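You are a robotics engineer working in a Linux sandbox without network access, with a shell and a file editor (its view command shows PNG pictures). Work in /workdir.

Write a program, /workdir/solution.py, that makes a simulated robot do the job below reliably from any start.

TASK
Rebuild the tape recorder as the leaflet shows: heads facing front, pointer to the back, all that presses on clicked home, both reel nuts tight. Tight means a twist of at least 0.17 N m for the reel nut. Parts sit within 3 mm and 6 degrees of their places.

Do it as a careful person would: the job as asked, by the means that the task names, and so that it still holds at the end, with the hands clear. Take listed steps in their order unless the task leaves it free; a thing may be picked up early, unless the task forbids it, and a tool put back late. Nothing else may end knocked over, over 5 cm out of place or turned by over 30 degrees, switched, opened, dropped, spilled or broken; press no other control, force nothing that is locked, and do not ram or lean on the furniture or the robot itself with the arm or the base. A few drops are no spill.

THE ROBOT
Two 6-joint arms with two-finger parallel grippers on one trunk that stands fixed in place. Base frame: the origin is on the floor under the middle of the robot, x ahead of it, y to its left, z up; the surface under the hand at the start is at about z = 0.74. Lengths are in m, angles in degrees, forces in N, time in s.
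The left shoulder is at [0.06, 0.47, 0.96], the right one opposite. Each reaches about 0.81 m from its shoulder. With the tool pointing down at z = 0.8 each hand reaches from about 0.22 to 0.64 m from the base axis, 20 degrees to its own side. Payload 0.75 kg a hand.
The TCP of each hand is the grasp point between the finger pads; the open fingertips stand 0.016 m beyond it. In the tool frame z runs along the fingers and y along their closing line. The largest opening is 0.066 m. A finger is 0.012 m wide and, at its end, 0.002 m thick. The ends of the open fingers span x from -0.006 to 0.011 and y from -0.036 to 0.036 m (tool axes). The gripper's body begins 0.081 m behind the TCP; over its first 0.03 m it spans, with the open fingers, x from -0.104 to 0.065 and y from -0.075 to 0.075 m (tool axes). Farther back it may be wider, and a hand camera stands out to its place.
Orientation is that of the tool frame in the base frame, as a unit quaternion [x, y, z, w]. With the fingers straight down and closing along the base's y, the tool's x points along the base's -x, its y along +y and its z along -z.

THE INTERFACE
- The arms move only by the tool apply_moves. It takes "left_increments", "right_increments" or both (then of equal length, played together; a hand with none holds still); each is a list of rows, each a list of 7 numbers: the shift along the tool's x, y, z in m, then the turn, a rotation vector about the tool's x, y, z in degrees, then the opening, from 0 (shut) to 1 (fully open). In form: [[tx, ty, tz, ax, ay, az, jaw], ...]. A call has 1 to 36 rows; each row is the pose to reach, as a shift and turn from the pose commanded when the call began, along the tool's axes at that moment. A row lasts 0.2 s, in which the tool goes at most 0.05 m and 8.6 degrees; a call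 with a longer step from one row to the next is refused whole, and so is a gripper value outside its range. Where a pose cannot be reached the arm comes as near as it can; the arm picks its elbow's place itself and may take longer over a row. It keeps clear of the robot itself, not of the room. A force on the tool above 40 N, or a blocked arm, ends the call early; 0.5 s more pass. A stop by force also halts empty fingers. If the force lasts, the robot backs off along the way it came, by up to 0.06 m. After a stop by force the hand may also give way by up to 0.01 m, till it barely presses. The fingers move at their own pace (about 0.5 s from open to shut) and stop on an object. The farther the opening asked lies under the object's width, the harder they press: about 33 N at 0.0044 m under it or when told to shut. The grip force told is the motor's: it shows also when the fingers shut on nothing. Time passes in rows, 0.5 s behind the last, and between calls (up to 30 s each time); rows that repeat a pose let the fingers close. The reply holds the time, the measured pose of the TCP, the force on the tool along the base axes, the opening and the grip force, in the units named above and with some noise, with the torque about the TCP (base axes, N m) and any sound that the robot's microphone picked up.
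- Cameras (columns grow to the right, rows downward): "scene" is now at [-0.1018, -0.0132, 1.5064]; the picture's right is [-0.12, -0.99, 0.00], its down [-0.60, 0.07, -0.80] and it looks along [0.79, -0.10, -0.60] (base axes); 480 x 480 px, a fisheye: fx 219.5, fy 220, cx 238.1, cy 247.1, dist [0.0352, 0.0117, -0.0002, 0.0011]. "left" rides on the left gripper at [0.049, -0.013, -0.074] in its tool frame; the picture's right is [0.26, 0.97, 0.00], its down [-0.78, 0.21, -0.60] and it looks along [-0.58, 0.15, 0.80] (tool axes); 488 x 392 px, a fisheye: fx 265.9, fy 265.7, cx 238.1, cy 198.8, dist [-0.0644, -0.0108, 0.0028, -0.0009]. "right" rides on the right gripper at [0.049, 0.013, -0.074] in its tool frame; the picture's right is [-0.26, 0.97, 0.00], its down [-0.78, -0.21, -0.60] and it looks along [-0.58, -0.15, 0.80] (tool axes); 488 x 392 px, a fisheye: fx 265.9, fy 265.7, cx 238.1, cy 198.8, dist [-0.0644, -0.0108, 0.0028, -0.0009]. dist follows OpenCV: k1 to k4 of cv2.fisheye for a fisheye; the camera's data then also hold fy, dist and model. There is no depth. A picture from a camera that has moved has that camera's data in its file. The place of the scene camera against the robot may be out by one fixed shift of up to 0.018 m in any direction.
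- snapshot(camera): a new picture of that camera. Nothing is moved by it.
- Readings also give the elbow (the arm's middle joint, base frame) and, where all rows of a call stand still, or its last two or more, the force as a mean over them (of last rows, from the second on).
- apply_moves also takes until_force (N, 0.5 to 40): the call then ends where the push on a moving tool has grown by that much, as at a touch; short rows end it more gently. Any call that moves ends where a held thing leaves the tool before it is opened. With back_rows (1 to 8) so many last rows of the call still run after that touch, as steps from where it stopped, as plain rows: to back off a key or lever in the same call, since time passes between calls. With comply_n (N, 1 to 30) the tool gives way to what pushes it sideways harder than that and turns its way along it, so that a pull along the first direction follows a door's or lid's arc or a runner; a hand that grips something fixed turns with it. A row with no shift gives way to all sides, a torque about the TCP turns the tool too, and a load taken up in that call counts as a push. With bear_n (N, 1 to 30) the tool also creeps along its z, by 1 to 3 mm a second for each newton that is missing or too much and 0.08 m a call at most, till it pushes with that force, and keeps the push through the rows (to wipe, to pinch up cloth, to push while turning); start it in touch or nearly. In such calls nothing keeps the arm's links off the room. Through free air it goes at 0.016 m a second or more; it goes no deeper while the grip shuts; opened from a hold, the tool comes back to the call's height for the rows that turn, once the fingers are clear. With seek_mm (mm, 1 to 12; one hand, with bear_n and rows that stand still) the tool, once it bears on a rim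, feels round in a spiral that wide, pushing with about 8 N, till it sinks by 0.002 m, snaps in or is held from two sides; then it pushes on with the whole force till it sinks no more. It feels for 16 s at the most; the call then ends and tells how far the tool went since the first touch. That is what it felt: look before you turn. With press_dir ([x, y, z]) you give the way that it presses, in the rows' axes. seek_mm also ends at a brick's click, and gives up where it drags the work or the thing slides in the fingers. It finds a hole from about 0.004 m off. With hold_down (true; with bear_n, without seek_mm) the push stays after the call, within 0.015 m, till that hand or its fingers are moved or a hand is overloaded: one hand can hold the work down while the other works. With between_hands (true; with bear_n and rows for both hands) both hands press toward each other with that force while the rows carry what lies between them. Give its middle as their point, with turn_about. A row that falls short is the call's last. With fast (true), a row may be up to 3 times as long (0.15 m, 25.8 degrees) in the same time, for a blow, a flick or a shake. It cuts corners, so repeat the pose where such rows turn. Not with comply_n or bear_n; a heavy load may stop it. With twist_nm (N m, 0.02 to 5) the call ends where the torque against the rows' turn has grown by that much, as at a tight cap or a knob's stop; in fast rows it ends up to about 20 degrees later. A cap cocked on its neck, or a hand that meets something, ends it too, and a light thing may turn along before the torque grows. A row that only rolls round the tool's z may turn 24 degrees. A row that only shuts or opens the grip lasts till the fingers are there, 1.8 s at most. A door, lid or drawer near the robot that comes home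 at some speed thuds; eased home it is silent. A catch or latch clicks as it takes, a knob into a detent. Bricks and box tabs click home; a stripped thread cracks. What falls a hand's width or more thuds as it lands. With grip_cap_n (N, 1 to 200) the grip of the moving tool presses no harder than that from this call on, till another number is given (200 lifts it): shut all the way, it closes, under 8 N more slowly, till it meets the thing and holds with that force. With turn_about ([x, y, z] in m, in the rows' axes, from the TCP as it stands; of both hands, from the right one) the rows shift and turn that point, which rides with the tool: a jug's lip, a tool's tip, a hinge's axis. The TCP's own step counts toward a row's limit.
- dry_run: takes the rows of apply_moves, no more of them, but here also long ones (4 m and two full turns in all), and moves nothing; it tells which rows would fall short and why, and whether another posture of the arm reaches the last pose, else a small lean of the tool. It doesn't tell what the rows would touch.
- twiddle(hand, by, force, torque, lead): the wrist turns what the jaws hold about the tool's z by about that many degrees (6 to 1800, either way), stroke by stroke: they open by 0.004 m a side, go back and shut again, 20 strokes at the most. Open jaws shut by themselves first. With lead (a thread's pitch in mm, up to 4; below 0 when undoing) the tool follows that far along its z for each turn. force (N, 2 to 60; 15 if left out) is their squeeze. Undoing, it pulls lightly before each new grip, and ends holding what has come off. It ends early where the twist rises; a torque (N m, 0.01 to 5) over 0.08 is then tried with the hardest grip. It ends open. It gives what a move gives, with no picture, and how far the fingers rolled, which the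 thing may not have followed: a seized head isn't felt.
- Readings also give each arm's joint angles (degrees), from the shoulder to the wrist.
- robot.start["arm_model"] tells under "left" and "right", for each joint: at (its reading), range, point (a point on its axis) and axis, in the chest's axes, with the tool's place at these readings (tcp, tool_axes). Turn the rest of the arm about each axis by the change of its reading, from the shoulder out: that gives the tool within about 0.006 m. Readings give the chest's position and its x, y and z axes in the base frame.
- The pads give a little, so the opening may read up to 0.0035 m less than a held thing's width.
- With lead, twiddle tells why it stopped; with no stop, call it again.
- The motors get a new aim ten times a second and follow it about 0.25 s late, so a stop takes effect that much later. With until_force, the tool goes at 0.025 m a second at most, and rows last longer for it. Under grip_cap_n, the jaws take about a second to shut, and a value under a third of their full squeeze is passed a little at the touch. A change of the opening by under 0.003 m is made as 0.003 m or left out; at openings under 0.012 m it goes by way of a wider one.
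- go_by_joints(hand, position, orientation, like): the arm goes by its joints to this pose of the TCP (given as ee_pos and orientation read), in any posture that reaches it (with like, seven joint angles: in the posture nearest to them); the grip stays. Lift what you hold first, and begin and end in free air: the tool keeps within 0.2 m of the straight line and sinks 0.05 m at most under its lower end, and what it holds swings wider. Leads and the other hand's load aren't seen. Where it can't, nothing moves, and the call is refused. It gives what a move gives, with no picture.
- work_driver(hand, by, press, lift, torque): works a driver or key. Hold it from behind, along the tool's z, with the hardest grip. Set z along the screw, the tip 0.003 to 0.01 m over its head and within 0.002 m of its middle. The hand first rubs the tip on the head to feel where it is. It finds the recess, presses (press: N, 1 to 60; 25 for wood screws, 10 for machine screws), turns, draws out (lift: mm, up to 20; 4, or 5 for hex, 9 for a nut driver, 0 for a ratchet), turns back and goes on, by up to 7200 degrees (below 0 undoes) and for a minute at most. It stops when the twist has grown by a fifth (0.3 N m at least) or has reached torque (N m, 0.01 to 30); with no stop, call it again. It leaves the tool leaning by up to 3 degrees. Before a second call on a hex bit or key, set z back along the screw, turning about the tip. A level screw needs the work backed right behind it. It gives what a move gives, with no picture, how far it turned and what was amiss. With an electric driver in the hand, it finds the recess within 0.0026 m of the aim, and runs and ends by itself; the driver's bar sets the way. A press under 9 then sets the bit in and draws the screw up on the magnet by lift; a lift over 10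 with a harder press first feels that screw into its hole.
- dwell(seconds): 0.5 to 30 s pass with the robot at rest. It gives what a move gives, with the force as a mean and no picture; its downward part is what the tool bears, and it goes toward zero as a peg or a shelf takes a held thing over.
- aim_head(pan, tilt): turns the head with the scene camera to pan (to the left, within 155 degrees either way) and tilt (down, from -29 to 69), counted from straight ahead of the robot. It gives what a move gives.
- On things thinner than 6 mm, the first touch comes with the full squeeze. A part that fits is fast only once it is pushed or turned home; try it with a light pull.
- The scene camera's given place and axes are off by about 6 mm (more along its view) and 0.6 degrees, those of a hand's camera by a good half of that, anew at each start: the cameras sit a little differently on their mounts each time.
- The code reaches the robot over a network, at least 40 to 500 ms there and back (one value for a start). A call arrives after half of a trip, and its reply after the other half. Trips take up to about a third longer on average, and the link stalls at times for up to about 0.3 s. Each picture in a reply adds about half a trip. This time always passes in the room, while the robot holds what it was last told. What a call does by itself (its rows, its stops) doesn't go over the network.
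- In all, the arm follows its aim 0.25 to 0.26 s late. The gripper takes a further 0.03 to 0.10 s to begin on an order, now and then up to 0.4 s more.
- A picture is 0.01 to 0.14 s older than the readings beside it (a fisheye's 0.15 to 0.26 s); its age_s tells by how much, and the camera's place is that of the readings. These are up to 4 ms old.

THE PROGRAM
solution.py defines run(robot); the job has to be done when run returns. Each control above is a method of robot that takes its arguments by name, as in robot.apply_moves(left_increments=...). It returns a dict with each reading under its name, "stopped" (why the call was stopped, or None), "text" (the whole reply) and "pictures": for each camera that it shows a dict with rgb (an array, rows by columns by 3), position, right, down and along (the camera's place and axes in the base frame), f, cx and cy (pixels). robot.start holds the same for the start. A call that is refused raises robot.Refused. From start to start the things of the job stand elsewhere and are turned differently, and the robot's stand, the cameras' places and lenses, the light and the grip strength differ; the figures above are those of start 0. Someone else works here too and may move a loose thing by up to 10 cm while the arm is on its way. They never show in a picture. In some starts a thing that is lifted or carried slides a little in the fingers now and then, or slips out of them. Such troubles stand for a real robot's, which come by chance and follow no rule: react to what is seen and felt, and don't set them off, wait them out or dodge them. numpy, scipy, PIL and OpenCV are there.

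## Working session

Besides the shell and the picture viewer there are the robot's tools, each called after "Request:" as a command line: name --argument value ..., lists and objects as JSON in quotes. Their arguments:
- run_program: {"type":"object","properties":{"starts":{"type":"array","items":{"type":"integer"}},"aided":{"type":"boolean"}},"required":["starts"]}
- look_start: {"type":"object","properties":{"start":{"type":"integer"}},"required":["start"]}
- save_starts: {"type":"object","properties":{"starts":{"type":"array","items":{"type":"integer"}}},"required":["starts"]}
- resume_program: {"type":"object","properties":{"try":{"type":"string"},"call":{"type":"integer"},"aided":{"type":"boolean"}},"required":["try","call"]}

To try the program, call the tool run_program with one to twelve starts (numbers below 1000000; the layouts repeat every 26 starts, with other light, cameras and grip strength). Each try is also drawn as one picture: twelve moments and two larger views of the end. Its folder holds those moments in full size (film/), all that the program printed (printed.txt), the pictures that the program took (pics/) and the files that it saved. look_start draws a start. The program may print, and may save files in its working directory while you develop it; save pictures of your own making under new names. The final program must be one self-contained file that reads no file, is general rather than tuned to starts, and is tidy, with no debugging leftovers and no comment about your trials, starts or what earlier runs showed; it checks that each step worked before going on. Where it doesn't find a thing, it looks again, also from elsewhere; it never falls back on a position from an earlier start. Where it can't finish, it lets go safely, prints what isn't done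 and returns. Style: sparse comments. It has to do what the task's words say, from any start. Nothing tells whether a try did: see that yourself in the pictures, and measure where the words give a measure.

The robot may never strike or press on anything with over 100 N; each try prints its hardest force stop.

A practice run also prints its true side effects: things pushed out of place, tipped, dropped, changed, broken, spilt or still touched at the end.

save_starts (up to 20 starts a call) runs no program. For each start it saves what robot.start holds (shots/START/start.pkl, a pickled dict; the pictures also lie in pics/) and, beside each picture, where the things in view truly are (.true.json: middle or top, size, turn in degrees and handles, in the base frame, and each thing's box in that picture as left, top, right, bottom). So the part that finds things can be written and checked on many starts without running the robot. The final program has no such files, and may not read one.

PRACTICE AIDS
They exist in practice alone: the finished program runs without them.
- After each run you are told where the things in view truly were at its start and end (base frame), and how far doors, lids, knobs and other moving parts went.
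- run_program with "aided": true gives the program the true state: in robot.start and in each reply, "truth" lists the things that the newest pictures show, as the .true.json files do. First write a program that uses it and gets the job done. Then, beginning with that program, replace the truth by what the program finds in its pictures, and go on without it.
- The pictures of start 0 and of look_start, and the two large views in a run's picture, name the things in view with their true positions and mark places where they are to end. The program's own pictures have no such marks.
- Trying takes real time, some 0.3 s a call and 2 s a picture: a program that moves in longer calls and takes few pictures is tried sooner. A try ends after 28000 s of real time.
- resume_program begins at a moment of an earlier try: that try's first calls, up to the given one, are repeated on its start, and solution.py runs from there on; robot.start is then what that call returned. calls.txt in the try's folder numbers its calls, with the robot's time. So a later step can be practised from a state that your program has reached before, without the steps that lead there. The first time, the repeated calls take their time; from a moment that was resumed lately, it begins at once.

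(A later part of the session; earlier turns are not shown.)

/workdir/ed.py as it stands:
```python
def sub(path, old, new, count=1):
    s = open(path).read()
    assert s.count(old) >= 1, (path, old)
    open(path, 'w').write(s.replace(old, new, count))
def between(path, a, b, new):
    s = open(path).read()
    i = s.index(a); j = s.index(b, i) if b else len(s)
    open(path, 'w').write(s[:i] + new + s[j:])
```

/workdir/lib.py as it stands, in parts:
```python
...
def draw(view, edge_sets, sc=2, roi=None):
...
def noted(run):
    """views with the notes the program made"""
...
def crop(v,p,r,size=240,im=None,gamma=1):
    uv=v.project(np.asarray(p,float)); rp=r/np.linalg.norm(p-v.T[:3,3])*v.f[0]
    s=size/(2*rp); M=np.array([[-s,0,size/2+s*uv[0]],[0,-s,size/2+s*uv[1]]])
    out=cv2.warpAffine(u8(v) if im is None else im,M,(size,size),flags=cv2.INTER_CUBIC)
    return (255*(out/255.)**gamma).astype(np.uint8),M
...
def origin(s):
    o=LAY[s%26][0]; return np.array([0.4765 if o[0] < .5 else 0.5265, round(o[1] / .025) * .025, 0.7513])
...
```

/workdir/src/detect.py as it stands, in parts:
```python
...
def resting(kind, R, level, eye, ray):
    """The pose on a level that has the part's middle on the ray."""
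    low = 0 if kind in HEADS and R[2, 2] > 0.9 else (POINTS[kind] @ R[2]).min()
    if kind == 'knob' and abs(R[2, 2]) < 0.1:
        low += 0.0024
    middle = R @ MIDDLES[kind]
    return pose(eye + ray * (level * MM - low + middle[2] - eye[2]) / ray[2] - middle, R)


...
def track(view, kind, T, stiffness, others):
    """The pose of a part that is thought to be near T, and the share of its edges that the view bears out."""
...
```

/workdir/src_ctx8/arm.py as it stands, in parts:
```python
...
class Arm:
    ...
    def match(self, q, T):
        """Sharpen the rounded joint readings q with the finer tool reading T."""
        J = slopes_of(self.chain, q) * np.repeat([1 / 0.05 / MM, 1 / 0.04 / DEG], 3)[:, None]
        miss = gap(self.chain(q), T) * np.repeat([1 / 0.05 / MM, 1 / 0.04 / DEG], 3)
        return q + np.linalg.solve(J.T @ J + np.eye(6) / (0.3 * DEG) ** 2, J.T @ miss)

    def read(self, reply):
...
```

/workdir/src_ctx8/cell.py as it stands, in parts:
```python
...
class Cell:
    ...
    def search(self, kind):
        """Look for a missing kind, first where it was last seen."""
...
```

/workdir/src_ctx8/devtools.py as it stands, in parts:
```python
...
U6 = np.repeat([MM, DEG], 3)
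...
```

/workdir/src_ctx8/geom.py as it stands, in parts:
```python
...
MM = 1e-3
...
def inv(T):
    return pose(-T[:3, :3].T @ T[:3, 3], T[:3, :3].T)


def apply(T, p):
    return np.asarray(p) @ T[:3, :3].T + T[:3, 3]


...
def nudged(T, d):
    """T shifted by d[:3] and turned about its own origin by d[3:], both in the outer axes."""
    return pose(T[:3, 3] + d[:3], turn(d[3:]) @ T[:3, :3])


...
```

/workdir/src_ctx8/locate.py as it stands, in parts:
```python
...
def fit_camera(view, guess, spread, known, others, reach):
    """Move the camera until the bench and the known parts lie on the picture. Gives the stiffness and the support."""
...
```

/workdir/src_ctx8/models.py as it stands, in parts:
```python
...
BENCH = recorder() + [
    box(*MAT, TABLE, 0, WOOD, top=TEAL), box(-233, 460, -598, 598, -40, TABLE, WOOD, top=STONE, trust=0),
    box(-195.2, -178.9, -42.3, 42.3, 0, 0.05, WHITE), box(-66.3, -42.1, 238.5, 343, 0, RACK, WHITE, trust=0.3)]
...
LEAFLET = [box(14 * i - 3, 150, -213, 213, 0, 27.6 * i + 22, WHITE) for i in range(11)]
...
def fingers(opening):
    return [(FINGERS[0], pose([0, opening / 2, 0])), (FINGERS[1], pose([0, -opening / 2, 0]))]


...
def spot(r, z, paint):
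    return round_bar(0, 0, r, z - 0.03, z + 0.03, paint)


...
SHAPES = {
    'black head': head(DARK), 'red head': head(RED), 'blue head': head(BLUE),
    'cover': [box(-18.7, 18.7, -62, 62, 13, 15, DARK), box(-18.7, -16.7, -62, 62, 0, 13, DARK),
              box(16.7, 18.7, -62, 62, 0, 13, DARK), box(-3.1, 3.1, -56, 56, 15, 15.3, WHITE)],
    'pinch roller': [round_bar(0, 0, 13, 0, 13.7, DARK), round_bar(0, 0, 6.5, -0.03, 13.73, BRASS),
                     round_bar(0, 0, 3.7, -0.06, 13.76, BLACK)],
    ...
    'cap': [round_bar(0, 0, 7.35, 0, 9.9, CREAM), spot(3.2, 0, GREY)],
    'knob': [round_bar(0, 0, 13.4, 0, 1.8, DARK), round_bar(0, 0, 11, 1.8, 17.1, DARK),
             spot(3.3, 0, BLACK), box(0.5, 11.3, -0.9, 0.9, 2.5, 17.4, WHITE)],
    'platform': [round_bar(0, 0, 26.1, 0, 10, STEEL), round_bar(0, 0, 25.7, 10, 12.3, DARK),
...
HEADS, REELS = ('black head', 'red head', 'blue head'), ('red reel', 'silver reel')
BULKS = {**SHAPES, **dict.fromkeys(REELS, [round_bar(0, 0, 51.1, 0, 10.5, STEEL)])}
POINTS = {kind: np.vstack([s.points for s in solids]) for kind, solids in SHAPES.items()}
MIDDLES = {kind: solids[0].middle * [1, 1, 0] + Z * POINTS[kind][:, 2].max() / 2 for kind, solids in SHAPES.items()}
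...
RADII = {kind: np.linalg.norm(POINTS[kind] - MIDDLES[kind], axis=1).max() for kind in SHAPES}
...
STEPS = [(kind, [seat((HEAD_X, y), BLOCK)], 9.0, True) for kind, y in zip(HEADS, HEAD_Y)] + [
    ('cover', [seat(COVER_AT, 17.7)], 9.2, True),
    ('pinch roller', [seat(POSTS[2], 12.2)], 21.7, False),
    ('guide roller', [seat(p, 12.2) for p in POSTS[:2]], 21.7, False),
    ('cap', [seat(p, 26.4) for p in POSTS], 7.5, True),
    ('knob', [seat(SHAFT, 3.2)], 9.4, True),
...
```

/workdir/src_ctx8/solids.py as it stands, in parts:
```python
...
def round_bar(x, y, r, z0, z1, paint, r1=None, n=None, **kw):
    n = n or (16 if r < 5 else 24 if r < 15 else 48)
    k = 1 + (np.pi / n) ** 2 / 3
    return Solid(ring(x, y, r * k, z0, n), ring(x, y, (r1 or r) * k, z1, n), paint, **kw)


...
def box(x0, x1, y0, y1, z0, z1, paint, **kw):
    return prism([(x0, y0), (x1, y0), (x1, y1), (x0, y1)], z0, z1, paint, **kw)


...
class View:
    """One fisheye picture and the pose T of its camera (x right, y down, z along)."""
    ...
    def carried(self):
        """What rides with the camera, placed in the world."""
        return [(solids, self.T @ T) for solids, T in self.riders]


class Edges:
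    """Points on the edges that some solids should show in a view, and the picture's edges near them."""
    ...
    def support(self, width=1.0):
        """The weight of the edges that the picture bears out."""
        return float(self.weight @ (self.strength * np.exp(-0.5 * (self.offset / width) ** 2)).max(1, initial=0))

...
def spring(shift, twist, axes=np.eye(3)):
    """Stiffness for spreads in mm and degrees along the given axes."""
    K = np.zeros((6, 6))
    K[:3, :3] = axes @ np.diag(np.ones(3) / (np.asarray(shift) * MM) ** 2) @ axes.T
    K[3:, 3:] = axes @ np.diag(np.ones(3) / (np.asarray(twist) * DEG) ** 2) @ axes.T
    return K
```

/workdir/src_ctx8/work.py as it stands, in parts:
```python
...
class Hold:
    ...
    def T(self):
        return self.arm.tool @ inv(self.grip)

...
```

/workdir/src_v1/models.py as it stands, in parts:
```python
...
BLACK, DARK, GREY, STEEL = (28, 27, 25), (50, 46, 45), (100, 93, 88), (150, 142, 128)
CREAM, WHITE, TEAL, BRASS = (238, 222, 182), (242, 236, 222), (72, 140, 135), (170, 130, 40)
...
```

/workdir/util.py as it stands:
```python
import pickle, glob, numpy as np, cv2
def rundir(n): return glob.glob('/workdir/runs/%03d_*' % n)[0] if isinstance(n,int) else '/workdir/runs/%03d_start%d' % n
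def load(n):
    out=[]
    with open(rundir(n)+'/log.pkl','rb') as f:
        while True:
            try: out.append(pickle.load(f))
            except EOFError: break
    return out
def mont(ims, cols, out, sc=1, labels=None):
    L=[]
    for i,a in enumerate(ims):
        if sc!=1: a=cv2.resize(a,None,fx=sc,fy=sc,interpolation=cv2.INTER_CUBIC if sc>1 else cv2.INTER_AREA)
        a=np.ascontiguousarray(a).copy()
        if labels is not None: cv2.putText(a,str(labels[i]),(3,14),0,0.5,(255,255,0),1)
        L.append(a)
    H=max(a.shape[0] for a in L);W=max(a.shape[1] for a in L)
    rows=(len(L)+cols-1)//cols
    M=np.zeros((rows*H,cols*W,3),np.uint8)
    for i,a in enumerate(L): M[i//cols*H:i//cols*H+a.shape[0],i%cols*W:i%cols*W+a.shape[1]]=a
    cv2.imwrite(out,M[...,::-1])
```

```bash
cd /workdir && for s in 104 131 106 133 110 138 115 142 117 144 121 149; do echo "== $s"; awk '/===== nut/{f=1} f' runs/014_start$s/out.txt | grep  "peck\|deeper\|down\|Trying\|on post\|over nut\|MOUNTED\|LOST" | sed 's/ F \[.*//; s/^[0-9]* t[0-9]* //; s/peck nut //; s/nut at \[[^]]*\] yaw [-0-9]*//' | cut -c1-110 | head -22; done 2>&1 | head -190
```

```text
== 104
      over  tilt 1 TRUE off [-0.   0.4  0.1] yaw 135 tilt 1
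l aim [ 5.5 -0. ] level 0.0 landed [ 5.2 -1.1 -0. ]
l aim [0. 0.] level -0.0 landed [-0.6 -1.9 -0.4]
l aim [0.2 0.8] level -0.1 landed [ 1.3 -0.2 -3.6]
l down [ 1.8 -0.1 -0.4]
      on post [76.2] [-0.2  0.2  1.1 -0.4 -0.2 -0. ]  tilt 0 TRUE off [ 0.5 -0.2 -1.1] yaw 135 tilt 0
l MOUNTED nut clicked False
      over  tilt 0 TRUE off [0.1 0.8 1.2] yaw 72 tilt 0
l aim [ 1.4 -5.3] level 0.0 landed [ 2.2 -6.5 -0.6]
l aim [0. 0.] level -0.5 landed [ 1.4 -1.2 -3.3]
l   deeper [ 1.6 -1.7 -5.6]
l down [ 1.6 -1.4 -0.9]
      on post [82.9] [-0.1 -0.1 -0.6  0.   0.  -0. ]  tilt 0 TRUE off [0.4 0.1 0.6] yaw 70 tilt 0
l MOUNTED nut clicked False
== 131
      over  tilt 1 TRUE off [1.1 0.5 0.1] yaw 141 tilt 2
r aim [ 0.  -5.5] level 0.0 landed [ 2.1 -5.1 -1. ]
r aim [0. 0.] level -0.8 landed [-0.5  1.4 -5.1]
r down [-0.8  1.1 -0.4]
      on post [69.5] [-0.1  0.   0.2  0.1  0.2 -0. ]  tilt 0 TRUE off [ 0.4 -0.  -0.2] yaw 138 tilt 0
r MOUNTED nut clicked False
      over  tilt 1 TRUE off [1.8 1.2 0.1] yaw 171 tilt 2
r aim [ 4.8 -2.7] level 0.0 landed [ 6.6 -2.8 -0.5]
r aim [0. 0.] level -0.4 landed [-0.8  0.7 -2.5]
r   deeper [-1.3  0.5 -6.2]
r down [-1.8  0.5 -1.6]
      on post [85.] [ 0.   0.   0.6 -0.1 -0.  -0. ]  tilt 0 TRUE off [ 1.3  0.9 -0.6] yaw 167 tilt 0
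r MOUNTED nut clicked False
== 106
      over  tilt 0 TRUE off [ 0.6 -0.5  1. ] yaw 88 tilt 0
r aim [ 4.8 -2.7] level 0.0 landed [ 3.6 -1.1 -1.2]
r aim [0. 0.] level -0.8 landed [ 0.2  0.6 -2.9]
r   deeper [-0.7  0.1 -6.8]
r down [-1.   0.2 -1.9]
      on post [87.] [-0.2  0.  -0.7 -0.  -0.   0. ]  tilt 0 TRUE off [ 0.5 -0.   0.8] yaw 93 tilt 0
r MOUNTED nut clicked False
r set down [-0.5  0.7 -1. ]
      over  tilt 1 TRUE off [1.1 1.  0.2] yaw -28 tilt 1
l aim [-1.4 -5.3] level 0.0 landed [-1.5 -8.9  0.3]
l aim [0. 0.] level 0.2 landed [ 1.2 -1.2 -4.5]
l down [ 1.2 -1.3 -0.1]
      on post [87.5] [-0.1 -0.   0.8 -0.   0.1  0. ]  tilt 0 TRUE off [ 1.4 -0.  -0.8] yaw -26 tilt 0
l MOUNTED nut clicked False
== 133
      over  tilt 1 TRUE off [ 1.4 -0.6  1. ] yaw 59 tilt 1
r aim [ 1.4 -5.3] level 0.0 landed [ 2.3 -3.3  0.2]
r aim [0. 0.] level 0.2 landed [ 1.6  1.6 -4.9]
r down [ 1.8  1.8 -0.5]
      on post [82.8] [-0.4  0.1 -0.3  0.1  0.1 -0. ]  tilt 0 TRUE off [ 0.7 -0.1  0.3] yaw 59 tilt 0
r MOUNTED nut clicked False
r set down [-0.3  0.3 -0.1]
      over  tilt 0 TRUE off [ 0.7 -0.9  2.2] yaw -69 tilt 0
l aim [-4.8 -2.8] level 0.0 landed [-4.9 -4.6 -2.3]
l   deeper [-3.4 -5.6 -2.4]
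l aim [0. 0.] level -1.3 landed [ 1.4 -0.3 -2.1]
l aim [-0.7  0.1] level -1.9 landed [-0.7 -0.9 -4.4]
l   deeper [-1.3 -0.6 -7.1]
l down [-1.4 -0.4 -2.7]
      on post [84.4] [-0.   0.1  0.2 -0.  -0.   0. ]  tilt 0 TRUE off [ 0.3 -0.1 -0.2] yaw -63 tilt 0
l MOUNTED nut clicked False
Trying again: the fingers did not get round the nut.
== 110
      over  tilt 0 TRUE off [ 0.9 -1.   1.3] yaw -109 tilt 0
r aim [ 4.8 -2.8] level 0.0 landed [ 5.9 -1.8  0.4]
r aim [0. 0.] level 0.3 landed [ 0.7  0.3 -2.4]
r   deeper [ 1.1  0.2 -4.6]
r down [ 1.   0.3 -0.3]
      on post [84.8] [-0.2  0.1 -0.3  0.   0.  -0. ]  tilt 0 TRUE off [ 0.5 -0.1  0.4] yaw -113 tilt 0
r MOUNTED nut clicked False
r set down [ 0.3  0.5 -1. ]
      over  tilt 1 TRUE off [ 1.  -0.6  1.4] yaw -47 tilt 0
l aim [-1.4 -5.3] level 0.0 landed [ 1.  -6.5 -1.6]
l   deeper [ 3.5 -8.  -4.2]
l aim [0. 0.] level -0.6 landed [ 0.3 -1.1 -6.6]
l down [ 0.2 -1.1 -1.9]
      on post [-79.] [-3.8  0.6  0.5  0.1  0.   0. ]  tilt 0 TRUE off [19.1 -3.6 -1.5] yaw -9 tilt 90
      on post [15.] [ 0.7 -1.2  0.7 -0.  -0.1 -0. ]  tilt 0 TRUE off [14.6 -1.8 -1.7] yaw -9 tilt 90
      on post [20.5] [ 0.7 -0.1  0.2  0.1 -0.1 -0. ]  tilt 0 TRUE off [14.6 -2.9 -1.2] yaw -9 tilt 90
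      on post [35.] [-0.3  0.7 -0.9  0.  -0.1  0. ]  tilt 0 TRUE off [15.6 -3.7 -0.1] yaw -9 tilt 90
Trying again: the nut is not on its post.
LOST the nut cannot be made out
== 138
      over  tilt 0 TRUE off [ 2.5  0.6 -2.6] yaw -59 tilt 2
l aim [-4.8  2.7] level 0.0 landed [-3.9  1.6  2.8]
l aim [0. 0.] level 1.2 landed [-0.7 -0.1  2.2]
l aim [0.7 0. ] level 2.4 landed [1.  0.2 2.9]
l aim [-0.2 -0.5] level 2.7 landed [-0.3 -0.2  2.5]
l aim [-0.7  0.9] level 2.7 landed [-1.9  0.7 -2. ]
l down [-1.9  0.6  2.5]
      on post [84.7] [-0.8  0.   0.8  0.1  0.  -0. ]  tilt 0 TRUE off [ 1.1 -0.  -0.8] yaw -60 tilt 0
l MOUNTED nut clicked False
== 115
      over  tilt 1 TRUE off [1.6 0.1 2.1] yaw 110 tilt 1
l aim [-5.5  0. ] level 0.0 landed [-4.1  0.2 -1.2]
l aim [0. 0.] level -0.9 landed [ 0.  -1.4 -6.1]
l down [ 0.2 -1.4 -1.6]
      on post [85.5] [-0.1 -0.  -0.1 -0.   0.  -0. ]  tilt 0 TRUE off [1.4 0.  0.2] yaw 109 tilt 0
l MOUNTED nut clicked False
      over  tilt 2 TRUE off [ 1.  -1.1  1.9] yaw -156 tilt 2
r aim [ 2.7 -4.8] level 0.0 landed [ 3.7 -3.1 -2.3]
r   deeper [ 5.6 -1.6 -2.6]
r aim [0. 0.] level -1.3 landed [ 1.3 -1.  -2.4]
r aim [-0.7  0.6] level -2.2 landed [ 0.2  2.7 -3.6]
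r   deeper [ 0.5  2.8 -3.9]
r aim [-0.6  1. ] level -2.4 landed [ 0.4  1.2 -3.7]
r aim [-1.2  1.4] level -2.5 landed [-0.8  1.6 -7.5]
r down [-0.8  1.5 -3. ]
      on post [84.1] [ 0.2  0.  -0.6  0.2 -0.1 -0. ]  tilt 0 TRUE off [1.1 0.  0.7] yaw -153 tilt 0
r MOUNTED nut clicked False
Trying again: the fingers did not get round the nut.
== 142
      over  tilt 1 TRUE off [ 3.7 -1.4 -1.2] yaw -145 tilt 1
r aim [ 4.8 -2.8] level 0.0 landed [ 7.1 -2.3  2.4]
r aim [0. 0.] level 1.3 landed [-0.5  1.3 -2.7]
r down [-0.5  1.5  1.7]
      on post [72.7] [-2.7  0.5  0.4  0.2 -0.6 -0. ]  tilt 1 TRUE off [ 3.  -0.5 -0.3] yaw -146 tilt 0
r MOUNTED nut clicked False
Trying again: the fingers did not get round the nut.
      over  tilt 0 TRUE off [1.2 0.3 1.3] yaw 22 tilt 1
r aim [ 2.7 -4.8] level 0.0 landed [ 7.  -4.9 -0.2]
r aim [0. 0.] level -0.1 landed [ 0.7 -0.6 -5. ]
r down [ 0.9 -0.3 -0.6]
      on post [81.3] [-0.4 -0.4  0.8  0.2 -0.   0. ]  tilt 0 TRUE off [ 0.7  0.4 -0.8] yaw 26 tilt 0
r MOUNTED nut clicked False
Trying again: the nut does not get tight.
== 117
      over  tilt 1 TRUE off [ 0.3 -0.6  1.6] yaw -127 tilt 1
r aim [ 2.7 -4.8] level 0.0 landed [ 6.  -4.3 -1.6]
r   deeper [ 8.2 -1.9 -1.7]
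r aim [0. 0.] level -1.2 landed [ 0.4 -0.1 -3.1]
r   deeper [-0.1 -0.6 -7.2]
r down [-0.3 -0.9 -2.4]
      on post [78.] [-0.1  0.2 -1.2  0.1 -0.  -0. ]  tilt 0 TRUE off [ 0.4 -0.2  1.2] yaw -128 tilt 0
r MOUNTED nut clicked False
Trying again: the fingers did not get round the nut.
Trying again: the fingers did not get round the nut.
r set down [ 0.3 -0.9 -0.2]
      over  tilt 0 TRUE off [-0.7  0.9  1. ] yaw -94 tilt 1
l aim [2.7 4.8] level 0.0 landed [ 4.   5.  -0.8]
l aim [0. 0.] level -0.6 landed [ 1.4  0.7 -5.4]
l down [ 1.4  0.7 -0.9]
      on post [80.8] [ 0.8 -0.3 -0.1 -0.1  0.  -0. ]  tilt 0 TRUE off [0.5 0.3 0.1] yaw -93 tilt 0
l MOUNTED nut clicked False
== 144
      over  tilt 0 TRUE off [ 0.5 -0.3  1.7] yaw 167 tilt 0
r aim [ 1.4 -5.3] level 0.0 landed [ 3.1 -4.  -1.1]
r aim [0. 0.] level -0.8 landed [ 0.7  0.1 -2.3]
r   deeper [ 1.4 -0.1 -6.1]
r down [ 1.3 -0.2 -1.5]
      on post [81.5] [-0.2  0.2 -0.7 -0.   0.  -0. ]  tilt 0 TRUE off [ 0.5 -0.2  0.8] yaw 138 tilt 0
r MOUNTED nut clicked False
r set down [-0.5 -0.  -1.2]
      over  tilt 1 TRUE off [ 1.4 -0.1  1.3] yaw -103 tilt 1
l aim [-4.8 -2.8] level 0.0 landed [-3.8 -3.6 -1.4]
l   deeper [-2.7 -4.1 -1.6]
l aim [0. 0.] level -1.1 landed [-1.2  0.7 -6.4]
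l down [-1.4  0.7 -1.5]
      on post [81.3] [ 0.  -0.2  0.6  0.1  0.2  0. ]  tilt 0 TRUE off [ 1.3  0.2 -0.6] yaw -103 tilt 0
l MOUNTED nut clicked False
== 121
      over  tilt 0 TRUE off [ 1.4 -0.8  1.3] yaw 77 tilt 1
r aim [ 4.8 -2.8] level 0.0 landed [ 3.1 -1.3 -0.2]
r aim [0. 0.] level -0.1 landed [-0.2 -0.3 -5.1]
r down [-0.3 -0.3 -0.3]
      on post [82.2] [-0.3  0.1 -0.7 -0.  -0.1 -0. ]  tilt 0 TRUE off [ 0.6 -0.1  0.7] yaw 75 tilt 0
r MOUNTED nut clicked False
Trying again: the fingers did not get round the nut.
r set down [-1.1 -0.3 -1. ]
      over  tilt 1 TRUE off [-0.4 -0.7  0.8] yaw -30 tilt 0
l aim [2.7 4.8] level 0.0 landed [ 3.8  2.9 -0.2]
l aim [0. 0.] level -0.2 landed [ 0.8 -0.7 -4.9]
l down [ 0.7 -0.7 -0.3]
      on post [70.5] [ 0.9 -0.  -0.5  0.1  0.1  0. ]  tilt 0 TRUE off [-0.7  0.   0.5] yaw -30 tilt 0
l MOUNTED nut clicked False
Trying again: the fingers did not get round the nut.
== 149
Trying again: the fingers did not get hold of the nut.
      over  tilt 1 TRUE off [-0.5  4.1  7.6] yaw -144 tilt 2
r aim [ 5.3 -1.4] level 0.0 landed [ 4.7 -2.1 -5.4]
r aim [0. 0.] level -0.3 landed [ 0.1  0.1 -1.2]
r aim [-0.3 -0.3] level -0.4 landed [-2.1 -1.9 -7. ]
r down [-2.5 -1.8  1.3]
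      over  tilt 0 TRUE off [-0.2  3.5  7.4] yaw -144 tilt 2
r aim [ 5.3 -1.4] level 0.0 landed [ 4.1 -1.  -6.1]
r aim [-0.2 -0.2] level -0.5 landed [ 0.1 -0.4 -2.3]
r   deeper [ -0.9  -3.  -11.9]
r down [-1.1 -3.  -7.3]
      on post [72.2] [-0.1 -0.7 -1.3  0.3 -0.3  0. ]  tilt 0 TRUE off [0.4 0.7 1.3] yaw -148 tilt 0
r MOUNTED nut clicked False
```

```bash
cd /workdir && awk '/===== nut/{f=1} f' runs/014_start149/out.txt | grep -v "travel miss" | cut -c1-170 | head -50
```

```text
===== nut
602 look r sup 0.83 corr [-1.2 -0.5 -0.4  0.1  0.   0. ]
604 look r sup 0.99 corr [-0.1  0.5 -0.5 -0.1  0.3 -0.2]
      found 3894 lead 0.22 nut at [-144.9 -220.4    7. ] yaw -1 tilt 0 TRUE off [ 0.4  0.4 -0.3] yaw 0 tilt 0
   plan nut cost 0.3 right SEAT w 24 [-145 -220    9] hd -4 lean +9 -> [ 52 -68 108] hd 45 lean +10 
606 look r sup 0.99 corr [ 0.7 -1.6  0.5 -0.2 -0.2  0. ]
      sighted 0.82 [ 0.3  0.2 -0.1  0.   0.   0. ] nut at [-144.6 -220.1    6.9] yaw -1 tilt 0 TRUE off [ 0.1  0.1 -0.2] yaw 0 tilt 0
608 t1182 r at the grasp [ 0.6 -0.8 -0.1] F [1. 1. 3.] open 35.0 
609 t1183 r shut F [0. 0. 2.] open 0.0 
Trying again: the fingers did not get hold of the nut.
615 look r sup 0.87 corr [ 0.   0.7 -0.   0.1 -0.   0.1]
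617 look r sup 0.97 corr [-0.6 -0.8  0.3 -0.1  0.   0. ]
      gone nut [-144.6 -220.1    6.9]
      found 4008 lead 0.25 nut at [-144.7 -282.3    7. ] yaw -1 tilt 0 TRUE off [ 0.2  0.3 -0.3] yaw 0 tilt 0
      found 2789 lead 0.26 nut at [ -73.4 -187.6    7. ] yaw 2 tilt 0 TRUE off [-0.1 -0.4 -0.3] yaw 35 tilt 0
   plan nut cost 0.6 right SEAT w 24 [-145 -282    9] hd 36 lean -10 -> [ 52 -68 108] hd -105 lean -10 
619 look r sup 0.96 corr [ 0.5  1.1 -0.9  0.1 -0.  -0.1]
      sighted 0.83 [-0.1 -0.2 -0.  -0.   0.   0. ] nut at [-144.8 -282.5    7. ] yaw -1 tilt 0 TRUE off [ 0.3  0.5 -0.3] yaw 0 tilt 0
621 t1204 r at the grasp [-0.8 -0.8 -0.2] F [ 0. -1.  3.] open 35.0 
625 look r sup 0.98 corr [-0.2  0.   0.1  0.  -0.   0.1]
      refit 0.79 [-1.2 -0.3  1.5 -0.4  1.8 -0.1]
627 look r sup 0.80 corr [-0.8 -2.4 -6.2 -1.  -0.   0. ]
      refit 0.69 [-0.2 -0.1  0.3 -0.1  0.2  0. ]
      over nut at [ 54.  -72.1 118.1] yaw -143 tilt 1 TRUE off [-0.5  4.1  7.6] yaw -144 tilt 2
631 t1221 r peck nut aim [ 5.3 -1.4] level 0.0 landed [ 4.7 -2.1 -5.4] F [5. 4. 2.] open 22.7 
632 t1223 r peck nut aim [0. 0.] level -0.3 landed [ 0.1  0.1 -1.2] F [15. 10.  0.] open 22.7 
633 t1226 r peck nut aim [-0.3 -0.3] level -0.4 landed [-2.1 -1.9 -7. ] F [-3. -2.  1.] open 22.7 
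634 t1227 r down [-2.5 -1.8  1.3] F [16. 11. -0.] open 22.7 
638 look r sup 0.79 corr [ 0.1  0.3  0.5  0.   0.1 -0. ]
      refit 0.70 [-0.1 -0.   0.2 -0.1  0.4  0. ]
      over nut at [ 52.7 -68.5 122.3] yaw -143 tilt 0 TRUE off [-0.2  3.5  7.4] yaw -144 tilt 2
641 t1235 r peck nut aim [ 5.3 -1.4] level 0.0 landed [ 4.1 -1.  -6.1] F [3. 4. 3.] open 22.7 
642 t1238 r peck nut aim [-0.2 -0.2] level -0.5 landed [ 0.1 -0.4 -2.3] F [10.  5.  0.] open 22.7 
643 t1239 r   deeper [ -0.9  -3.  -11.9] F [ 7.  5. 11.] open 22.4 
644 t1240 r down [-1.1 -3.  -7.3] F [20. 14. -2.] open 22.0 
650 look r sup 0.83 corr [-0.3  1.7  5.4  0.7  0.4  0.2]
      on post [72.2] [-0.1 -0.7 -1.3  0.3 -0.3  0. ] nut at [ 52.1 -68.7 104.4] yaw -143 tilt 0 TRUE off [0.4 0.7 1.3] yaw -148 tilt 0
650 t1246 r MOUNTED nut clicked False F [-5. -3.  0.] open 66.1 
   stroke right [ 52 -68 108] hd 97 lean +19 span 119.99999999999999 merit 2.12
653 look r sup 0.76 corr [ 1.   2.3 -0.2  0.6 -0.2 -0.1]
657 t1261 r at the grasp [-0.2 -0.6 -0.6] F [2. 2. 3.] open 32.9 
659 t1268 r stroke 1 turned 120 off [-2.   3.4 -0.6  0.6  0.2 -0. ] torque [37. -4.  7.] F [-12. -10.   0.] open 23.8 
661 t1273 r at the grasp [-0.4  0.3 -0. ] F [-13.  -6.  -0.] open 33.9 
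663 t1280 r stroke 2 turned 120 off [-2.1  3.4 -0.2  0.6  0.3 -0. ] torque [ 28. -10.   9.] F [-12. -12.   1.] open 22.0 
665 t1285 r at the grasp [0.4 0.1 1.1] F [-14.  -7.  -1.] open 33.3 
667 t1291 r stroke 3 turned 120 off [-1.5  3.   1.1  0.6  0.4 -0. ] torque [ 29. -12.  11.] F [-12. -11.   0.] open 23.4 
669 t1296 r at the grasp [ 0.2 -0.4 -0.5] F [-13.  -8.  -0.] open 33.3 
671 t1302 r stroke 4 turned 120 off [-2.4  3.4 -0.2  0.6  0.4 -0. ] torque [ 36. -12.  11.] F [-12. -11.   0.] open 23.8 
673 t1307 r at the grasp [0.2 0.1 0.4] F [-11.  -4.  -0.] open 33.9 
675 t1313 r stroke 5 turned 120 off [-1.7  3.3  0.7  0.4  0.3 -0. ] torque [33. -3. 10.] F [-12. -10.  -0.] open 22.0 
```

```bash
cd /workdir && cat > t_v.py <<'EOF'
import sys
from lib import *
run,s=int(sys.argv[1]),int(sys.argv[2]); ns=[int(a) for a in sys.argv[3:]]
ims=[]
for v in noted((run,s)):
    if v.n in ns:
        i=v.info
        others=[(BULKS[k] if k in REELS else SHAPES[k],T) for k,T in i['parts'] if not (i['held'] and k==i['held'][0] and np.linalg.norm(T[:3,3]-i['held'][1][:3,3])<0)]
        if i['held']: others.append((BULKS[i['held'][0]],i['held'][1]))
        e=Edges(v,[(BENCH,np.eye(4))],others+[(LEAFLET,i['leaflet'])]+v.carried(),4)
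        print(v.n,e.support()/e.weight.sum(),e.weight.sum())
        ims.append(np.ascontiguousarray(draw(v,[e],2)))
mont(ims,2,'v/a.png')
EOF
python t_v.py 14 149 627 650; grep -h " look " runs/014_start*/out.txt | python -c "
import sys,re,numpy as np
A=[]
for l in sys.stdin:
    m=re.search(r'sup (\S+) corr \[(.*)\]',l); A.append([float(m.group(1))]+[float(x) for x in m.group(2).split()])
A=np.array(A); d=np.linalg.norm(A[:,1:4],axis=1); print(len(A),np.percentile(d,[50,75,90,95,99]),(A[:,0]==0).sum())"
```

```text
627 0.8068337741776513 242.59247349850764
650 0.8137826635648562 415.16430873491777
2476 [1.2083046  2.16621767 3.07408523 3.64794419 4.89234087] 48
```

View /workdir/v/a.png

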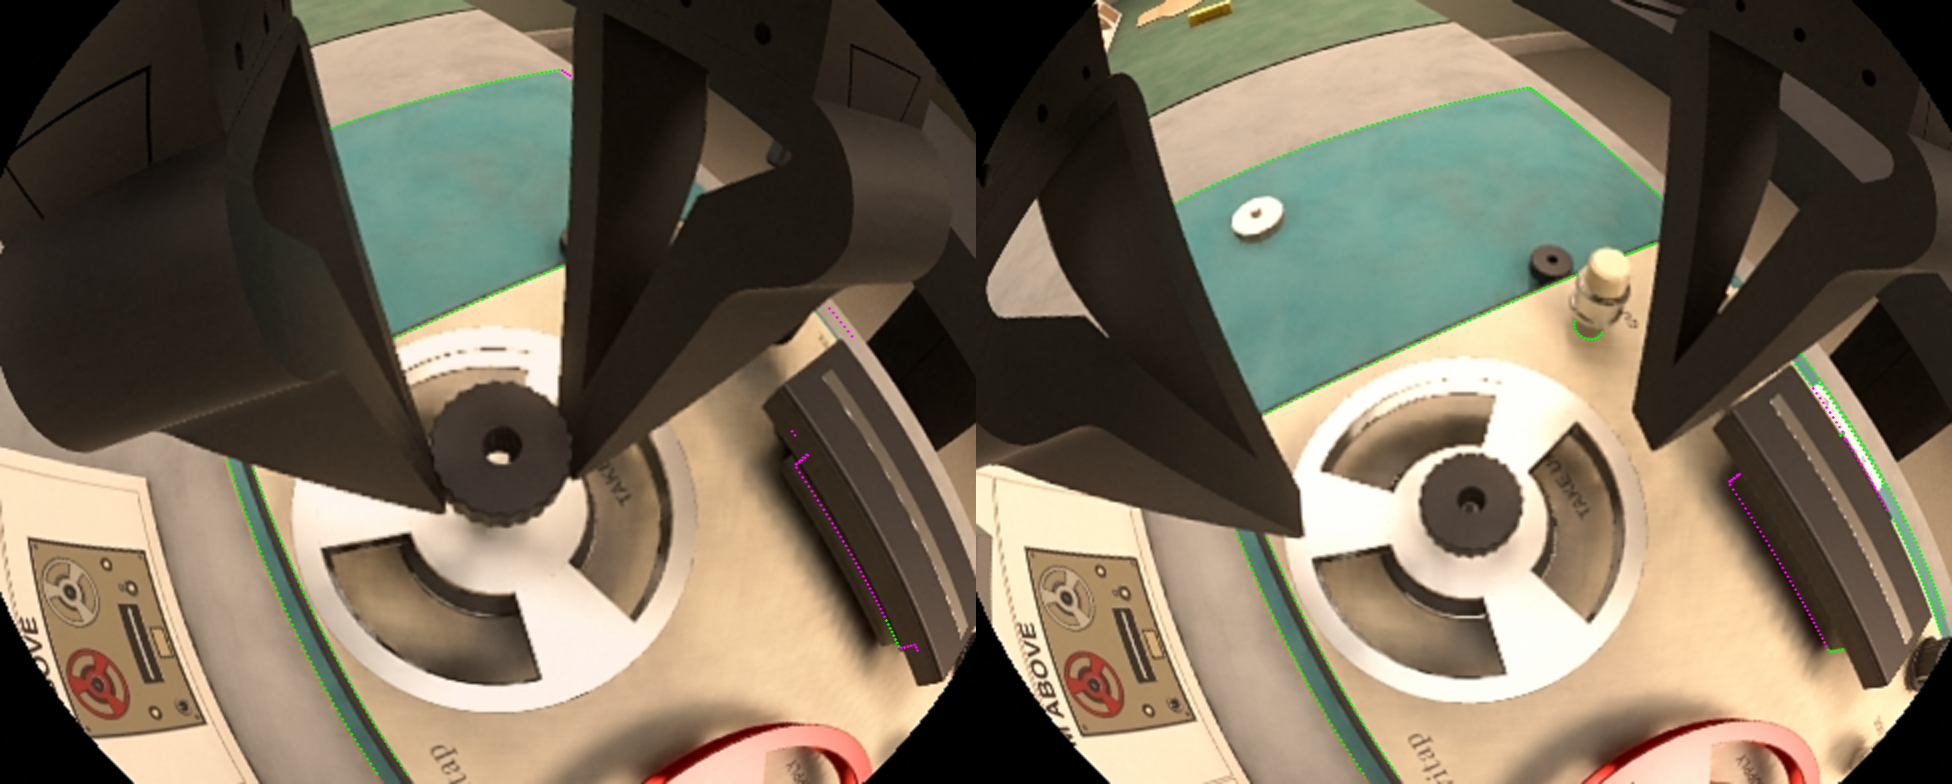

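```bash
cd /workdir && cat > mkloc.py <<'EOF'
from lib import *
NAMES = {'black head': 'erase', 'red head': 'record', 'blue head': 'play', 'cover': 'cover', 'pinch roller': 'pinch', 'guide roller': 'guide',
         'cap': 'cap', 'knob': 'knob', 'platform': 'platform', 'red reel': 'red tape', 'silver reel': 'silver', 'nut': 'nut'}
out=[]
SEATS=[(k,s) for k,ss,_,_ in STEPS for s in ss]
for s in (104,131,106,133,110,138,115,142,117,144,121,149):
    O=origin(s); corr={}
    for l in open(f'runs/014_start{s}/out.txt'):
        m=re.match(r'(\d+) look . sup (\S+) corr \[(.*)\]',l)
        if m: corr[int(m.group(1))]=np.array([float(x) for x in m.group(3).split()])*U6
    for v in noted((14,s)):
        i=v.info
        if not i['support'] or v.n not in corr: continue
        if i['held']: kind,T=i['held']
        else: continue
        if not (abs(T[0,3])<.11 and abs(T[1,3])<.14 and T[2,2]>.99): continue
        ts=[t for t in v.truth or [] if NAMES[kind] in t['name']]
        if not ts: continue
        parts=i['parts']
        fitted=[(k,P) for k,P in parts if any(k==k2 and np.linalg.norm(P[:2,3]-S[:2,3])<.0005 and abs(P[2,3]-S[2,3])<.007 for k2,S in SEATS)]
        loose=[(k,P) for k,P in parts if not any(P is Q for _,Q in fitted) and k!=kind]
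        others=[(BENCH,np.eye(4))]+[(BULKS[k],P) for k,P in fitted]
        play = np.linalg.inv(spring((1.5, 0.2, 1.5), (0.5, 1.2, 0.7), i['tool'][:3, :3]))
        T,sh=track(v,kind,T,np.linalg.inv(play),others)
        P=POINTS[kind]; c=apply(T,(P.min(0)+P.max(0))/2)
        t=min(ts,key=lambda t:np.linalg.norm(np.array(t['centre'])-O-c))
        out.append(dict(s=s,n=v.n,kind=kind,rel=inv(v.T)@T,true=np.array(t['centre'])-O,prior=nudged(v.T,-corr[v.n]),fitted=fitted,loose=loose,leaflet=i['leaflet'],mount=i['mount'],opening=i['opening'],
            view={k:(x.astype(np.float16) if k=='image' else x) for k,x in vars(v).items() if k in('image','f','c','k','T')}))
print(len(out)); pickle.dump(out,open('locs.pkl','wb'))
EOF
python - <<'EOF'
import re
exec(open('/workdir/ed.py').read())
sub('/workdir/src/models.py','''    'knob': [round_bar(0, 0, 13.4, 0, 1.8, DARK), round_bar(0, 0, 11, 1.8, 17.1, DARK),
             spot(3.3, 0, BLACK), box(0.5, 11.3, -0.9, 0.9, 2.5, 17.4, WHITE)],''','''    'knob': [round_bar(0, 0, 14.1, 0, 0.7, DARK), round_bar(0, 0, 14.1, 0.7, 2.9, DARK, r1=10.9, trust=0),
             round_bar(0, 0, 10.9, 2.9, 16, DARK), round_bar(0, 0, 10.9, 16, 17.3, DARK, r1=9.6), spot(3.3, 0, BLACK),
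             box(1, 11.2, -0.95, 0.95, 17, 17.5, WHITE), box(10.6, 11.2, -0.8, 0.8, 3.5, 16, WHITE)],''')
sub('/workdir/src/detect.py','low += 0.0024','low += 0.0031')
EOF
OMP_NUM_THREADS=1 timeout 550 python -u mkloc.py
```

```text
220
```

```bash
cd /workdir && cat > t_loc.py <<'EOF'
from lib import *
L=pickle.load(open('locs.pkl','rb'))
def mk(d):
    v=View.__new__(View); vars(v).update(d['view']); v.image=v.image.astype(np.float32)
    v.riders=[(s,inv(d['mount'])@T) for s,T in fingers(d['opening'])]+[(BULKS[d['kind']],d['rel'])]; return v
def err(d,T):
    P=POINTS[d['kind']]; return (d['true']-apply(T@d['rel'],(P.min(0)+P.max(0))/2))/MM-[.5,0,0]
spread=np.linalg.inv(spring(1.1,.26))
variants={'none':lambda k:False,'all':lambda k:True,'big':lambda k:k in REELS+('cover','platform'),'reel':lambda k:k in REELS}
R={k:[] for k in ['log',*variants]}
for d in L:
    v=mk(d); R['log'].append([*err(d,v.T),0])
    for name,f in variants.items():
        v.T=d['prior'].copy()
        known=[(BULKS[k],T) for k,T in d['fitted'] if f(k)]; others=[(LEAFLET,d['leaflet'])]+[(BULKS[k],T) for k,T in d['fitted'] if not f(k)]+[(SHAPES[k],T) for k,T in d['loose']]
        _,sup=fit_camera(v,d['prior'],spread,known,others,7)
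        R[name].append([*err(d,v.T),sup])
kinds=np.array([d['kind'].split()[-1] for d in L])
for k in dict.fromkeys(kinds):
    print(k,(kinds==k).sum())
    for name,E in R.items():
        E=np.array(E)[kinds==k]; print('  %5s'%name,'mean',E[:,:3].mean(0),'sd',E[:,:3].std(0),'worst xy %.1f z %.1f'%(np.linalg.norm(E[:,:2],axis=1).max(),np.abs(E[:,2]-np.median(E[:,2])).max()),'sup %.2f min %.2f'%(E[:,3].mean(),E[:,3].min()))
EOF
OMP_NUM_THREADS=1 timeout 550 python -u t_loc.py | cut -c1-150
```

```text
head 42
    log mean [0.24 0.04 0.54] sd [0.37 0.51 0.67] worst xy 2.0 z 1.4 sup 0.00 min 0.00
   none mean [0.24 0.04 0.54] sd [0.37 0.51 0.68] worst xy 2.0 z 1.4 sup 0.79 min 0.71
    all mean [0.18 0.09 0.59] sd [0.36 0.48 0.68] worst xy 1.9 z 1.4 sup 0.78 min 0.70
    big mean [0.24 0.04 0.54] sd [0.37 0.51 0.68] worst xy 2.0 z 1.4 sup 0.79 min 0.71
   reel mean [0.24 0.04 0.54] sd [0.37 0.51 0.68] worst xy 2.0 z 1.4 sup 0.79 min 0.71
cover 12
    log mean [ 0.59 -0.08 -0.31] sd [0.3  0.56 0.31] worst xy 1.3 z 0.7 sup 0.00 min 0.00
   none mean [ 0.61 -0.08 -0.31] sd [0.3  0.57 0.3 ] worst xy 1.4 z 0.7 sup 0.91 min 0.86
    all mean [ 0.61 -0.08 -0.31] sd [0.3  0.57 0.3 ] worst xy 1.4 z 0.7 sup 0.91 min 0.86
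    big mean [ 0.61 -0.08 -0.31] sd [0.3  0.57 0.3 ] worst xy 1.4 z 0.7 sup 0.91 min 0.86
   reel mean [ 0.61 -0.08 -0.31] sd [0.3  0.57 0.3 ] worst xy 1.4 z 0.7 sup 0.91 min 0.86
roller 36
    log mean [-0.01 -0.23 -0.05] sd [0.67 0.43 0.65] worst xy 2.1 z 1.7 sup 0.00 min 0.00
   none mean [-0.   -0.23 -0.04] sd [0.67 0.43 0.64] worst xy 2.1 z 1.7 sup 0.87 min 0.71
    all mean [-0.19 -0.2   0.41] sd [0.73 0.52 0.59] worst xy 2.5 z 1.8 sup 0.79 min 0.60
    big mean [-0.16 -0.21  0.39] sd [0.76 0.52 0.6 ] worst xy 2.5 z 1.8 sup 0.79 min 0.61
   reel mean [-0.   -0.23 -0.04] sd [0.67 0.43 0.64] worst xy 2.1 z 1.7 sup 0.87 min 0.71
cap 43
    log mean [ 0.3  -0.    0.41] sd [0.4  0.43 1.25] worst xy 1.3 z 4.6 sup 0.00 min 0.00
   none mean [0.31 0.01 0.42] sd [0.4  0.43 1.24] worst xy 1.3 z 4.6 sup 0.86 min 0.69
    all mean [0.24 0.03 0.88] sd [0.64 0.48 1.15] worst xy 1.8 z 4.2 sup 0.77 min 0.63
    big mean [0.23 0.03 0.87] sd [0.7  0.49 1.18] worst xy 1.9 z 4.3 sup 0.78 min 0.63
   reel mean [0.31 0.01 0.42] sd [0.4  0.43 1.24] worst xy 1.3 z 4.6 sup 0.86 min 0.69
knob 13
    log mean [0.38 0.2  0.9 ] sd [0.53 0.76 3.93] worst xy 3.2 z 14.9 sup 0.00 min 0.00
   none mean [0.38 0.2  0.9 ] sd [0.54 0.76 3.93] worst xy 3.2 z 14.8 sup 0.89 min 0.83
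    all mean [0.62 0.17 1.43] sd [0.53 0.73 3.95] worst xy 3.0 z 14.7 sup 0.80 min 0.75
    big mean [0.63 0.16 1.37] sd [0.54 0.74 3.96] worst xy 3.0 z 14.7 sup 0.82 min 0.75
   reel mean [0.38 0.2  0.9 ] sd [0.54 0.76 3.93] worst xy 3.2 z 14.8 sup 0.89 min 0.83
platform 26
    log mean [ 0.31 -0.02 -1.4 ] sd [0.8  0.82 1.41] worst xy 3.1 z 3.7 sup 0.00 min 0.00
   none mean [ 0.31  0.01 -1.35] sd [0.83 0.89 1.48] worst xy 3.5 z 4.1 sup 0.83 min 0.56
    all mean [-0.29 -0.11 -0.5 ] sd [0.58 0.59 0.83] worst xy 1.9 z 1.6 sup 0.78 min 0.60
    big mean [-0.33 -0.11 -0.47] sd [0.61 0.61 0.83] worst xy 1.9 z 1.6 sup 0.79 min 0.61
   reel mean [ 0.31  0.01 -1.35] sd [0.83 0.89 1.48] worst xy 3.5 z 4.1 sup 0.83 min 0.56
reel 24
    log mean [ 0.74 -0.16 -0.58] sd [0.93 0.49 1.08] worst xy 3.7 z 4.2 sup 0.00 min 0.00
   none mean [ 0.78 -0.15 -0.59] sd [1.   0.48 1.12] worst xy 4.1 z 4.2 sup 0.84 min 0.56
    all mean [-0.1  -0.04  0.57] sd [0.87 0.84 0.56] worst xy 2.6 z 1.2 sup 0.77 min 0.70
    big mean [-0.19 -0.01  0.57] sd [0.83 0.85 0.56] worst xy 2.6 z 1.2 sup 0.79 min 0.70
   reel mean [ 0.56  0.1  -0.17] sd [0.7  0.63 1.01] worst xy 2.3 z 4.5 sup 0.84 min 0.57
nut 24
    log mean [0.4  0.2  1.43] sd [0.96 1.3  2.1 ] worst xy 4.2 z 6.4 sup 0.00 min 0.00
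   none mean [0.45 0.23 1.38] sd [1.01 1.33 2.21] worst xy 4.2 z 6.6 sup 0.85 min 0.61
    all mean [0.02 0.19 2.33] sd [0.59 0.81 1.66] worst xy 3.3 z 7.7 sup 0.77 min 0.29
    big mean [-0.01  0.19  2.33] sd [0.6  0.81 1.66] worst xy 3.3 z 7.7 sup 0.78 min 0.29
   reel mean [0.11 0.17 1.96] sd [0.53 0.73 1.08] worst xy 2.6 z 4.6 sup 0.81 min 0.62
```

```bash
cd /workdir && cat > t_loc2.py <<'EOF'
from lib import *
L=pickle.load(open('locs.pkl','rb'))
def mk(d):
    v=View.__new__(View); vars(v).update(d['view']); v.image=v.image.astype(np.float32)
    v.riders=[(s,inv(d['mount'])@T) for s,T in fingers(d['opening'])]; return v
def err(d,T):
    P=POINTS[d['kind']]; return (d['true']-apply(T@d['rel'],(P.min(0)+P.max(0))/2))/MM-[.5,0,0]
ims=[];lab=[]
for kind,n in (('nut',6),('cap',9)):
  S=[d for d in L if d['kind']==kind]
  S=sorted(S,key=lambda d:-abs(err(d,d['view']['T'])[2]))
  for d in (S[1::4][:n] if kind=='nut' else S[:5]+S[10::8][:4]):
    v=mk(d); T=v.T@d['rel']
    im,M=crop(v,apply(T,MIDDLES[kind]),RADII[kind]*1.3,280,gamma=.6)
    e=Edges(v,[(SHAPES[kind],T)],[(BENCH,np.eye(4))]+[(BULKS[k],P) for k,P in d['fitted']]+v.carried(),3,2.0,True)
    ok=(e.strength*np.exp(-.5*e.offset**2)).max(1,initial=0)
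    im=np.ascontiguousarray(im)
    for p,o in zip(e.uv,ok):
        q=M@np.r_[p,1]; cv2.circle(im,(int(q[0]*16),int(q[1]*16)),16,(0,255,0) if o>.4 else (255,0,255),-1,cv2.LINE_AA,4)
    ims.append(im); lab.append('%d:%d %s'%(d['s'],d['n'],err(d,v.T).round(1)))
mont(ims,5,'v/a.png',labels=lab)
EOF
OMP_NUM_THREADS=1 timeout 550 python -u t_loc2.py | cut -c1-150
```

```text
(no output)
```

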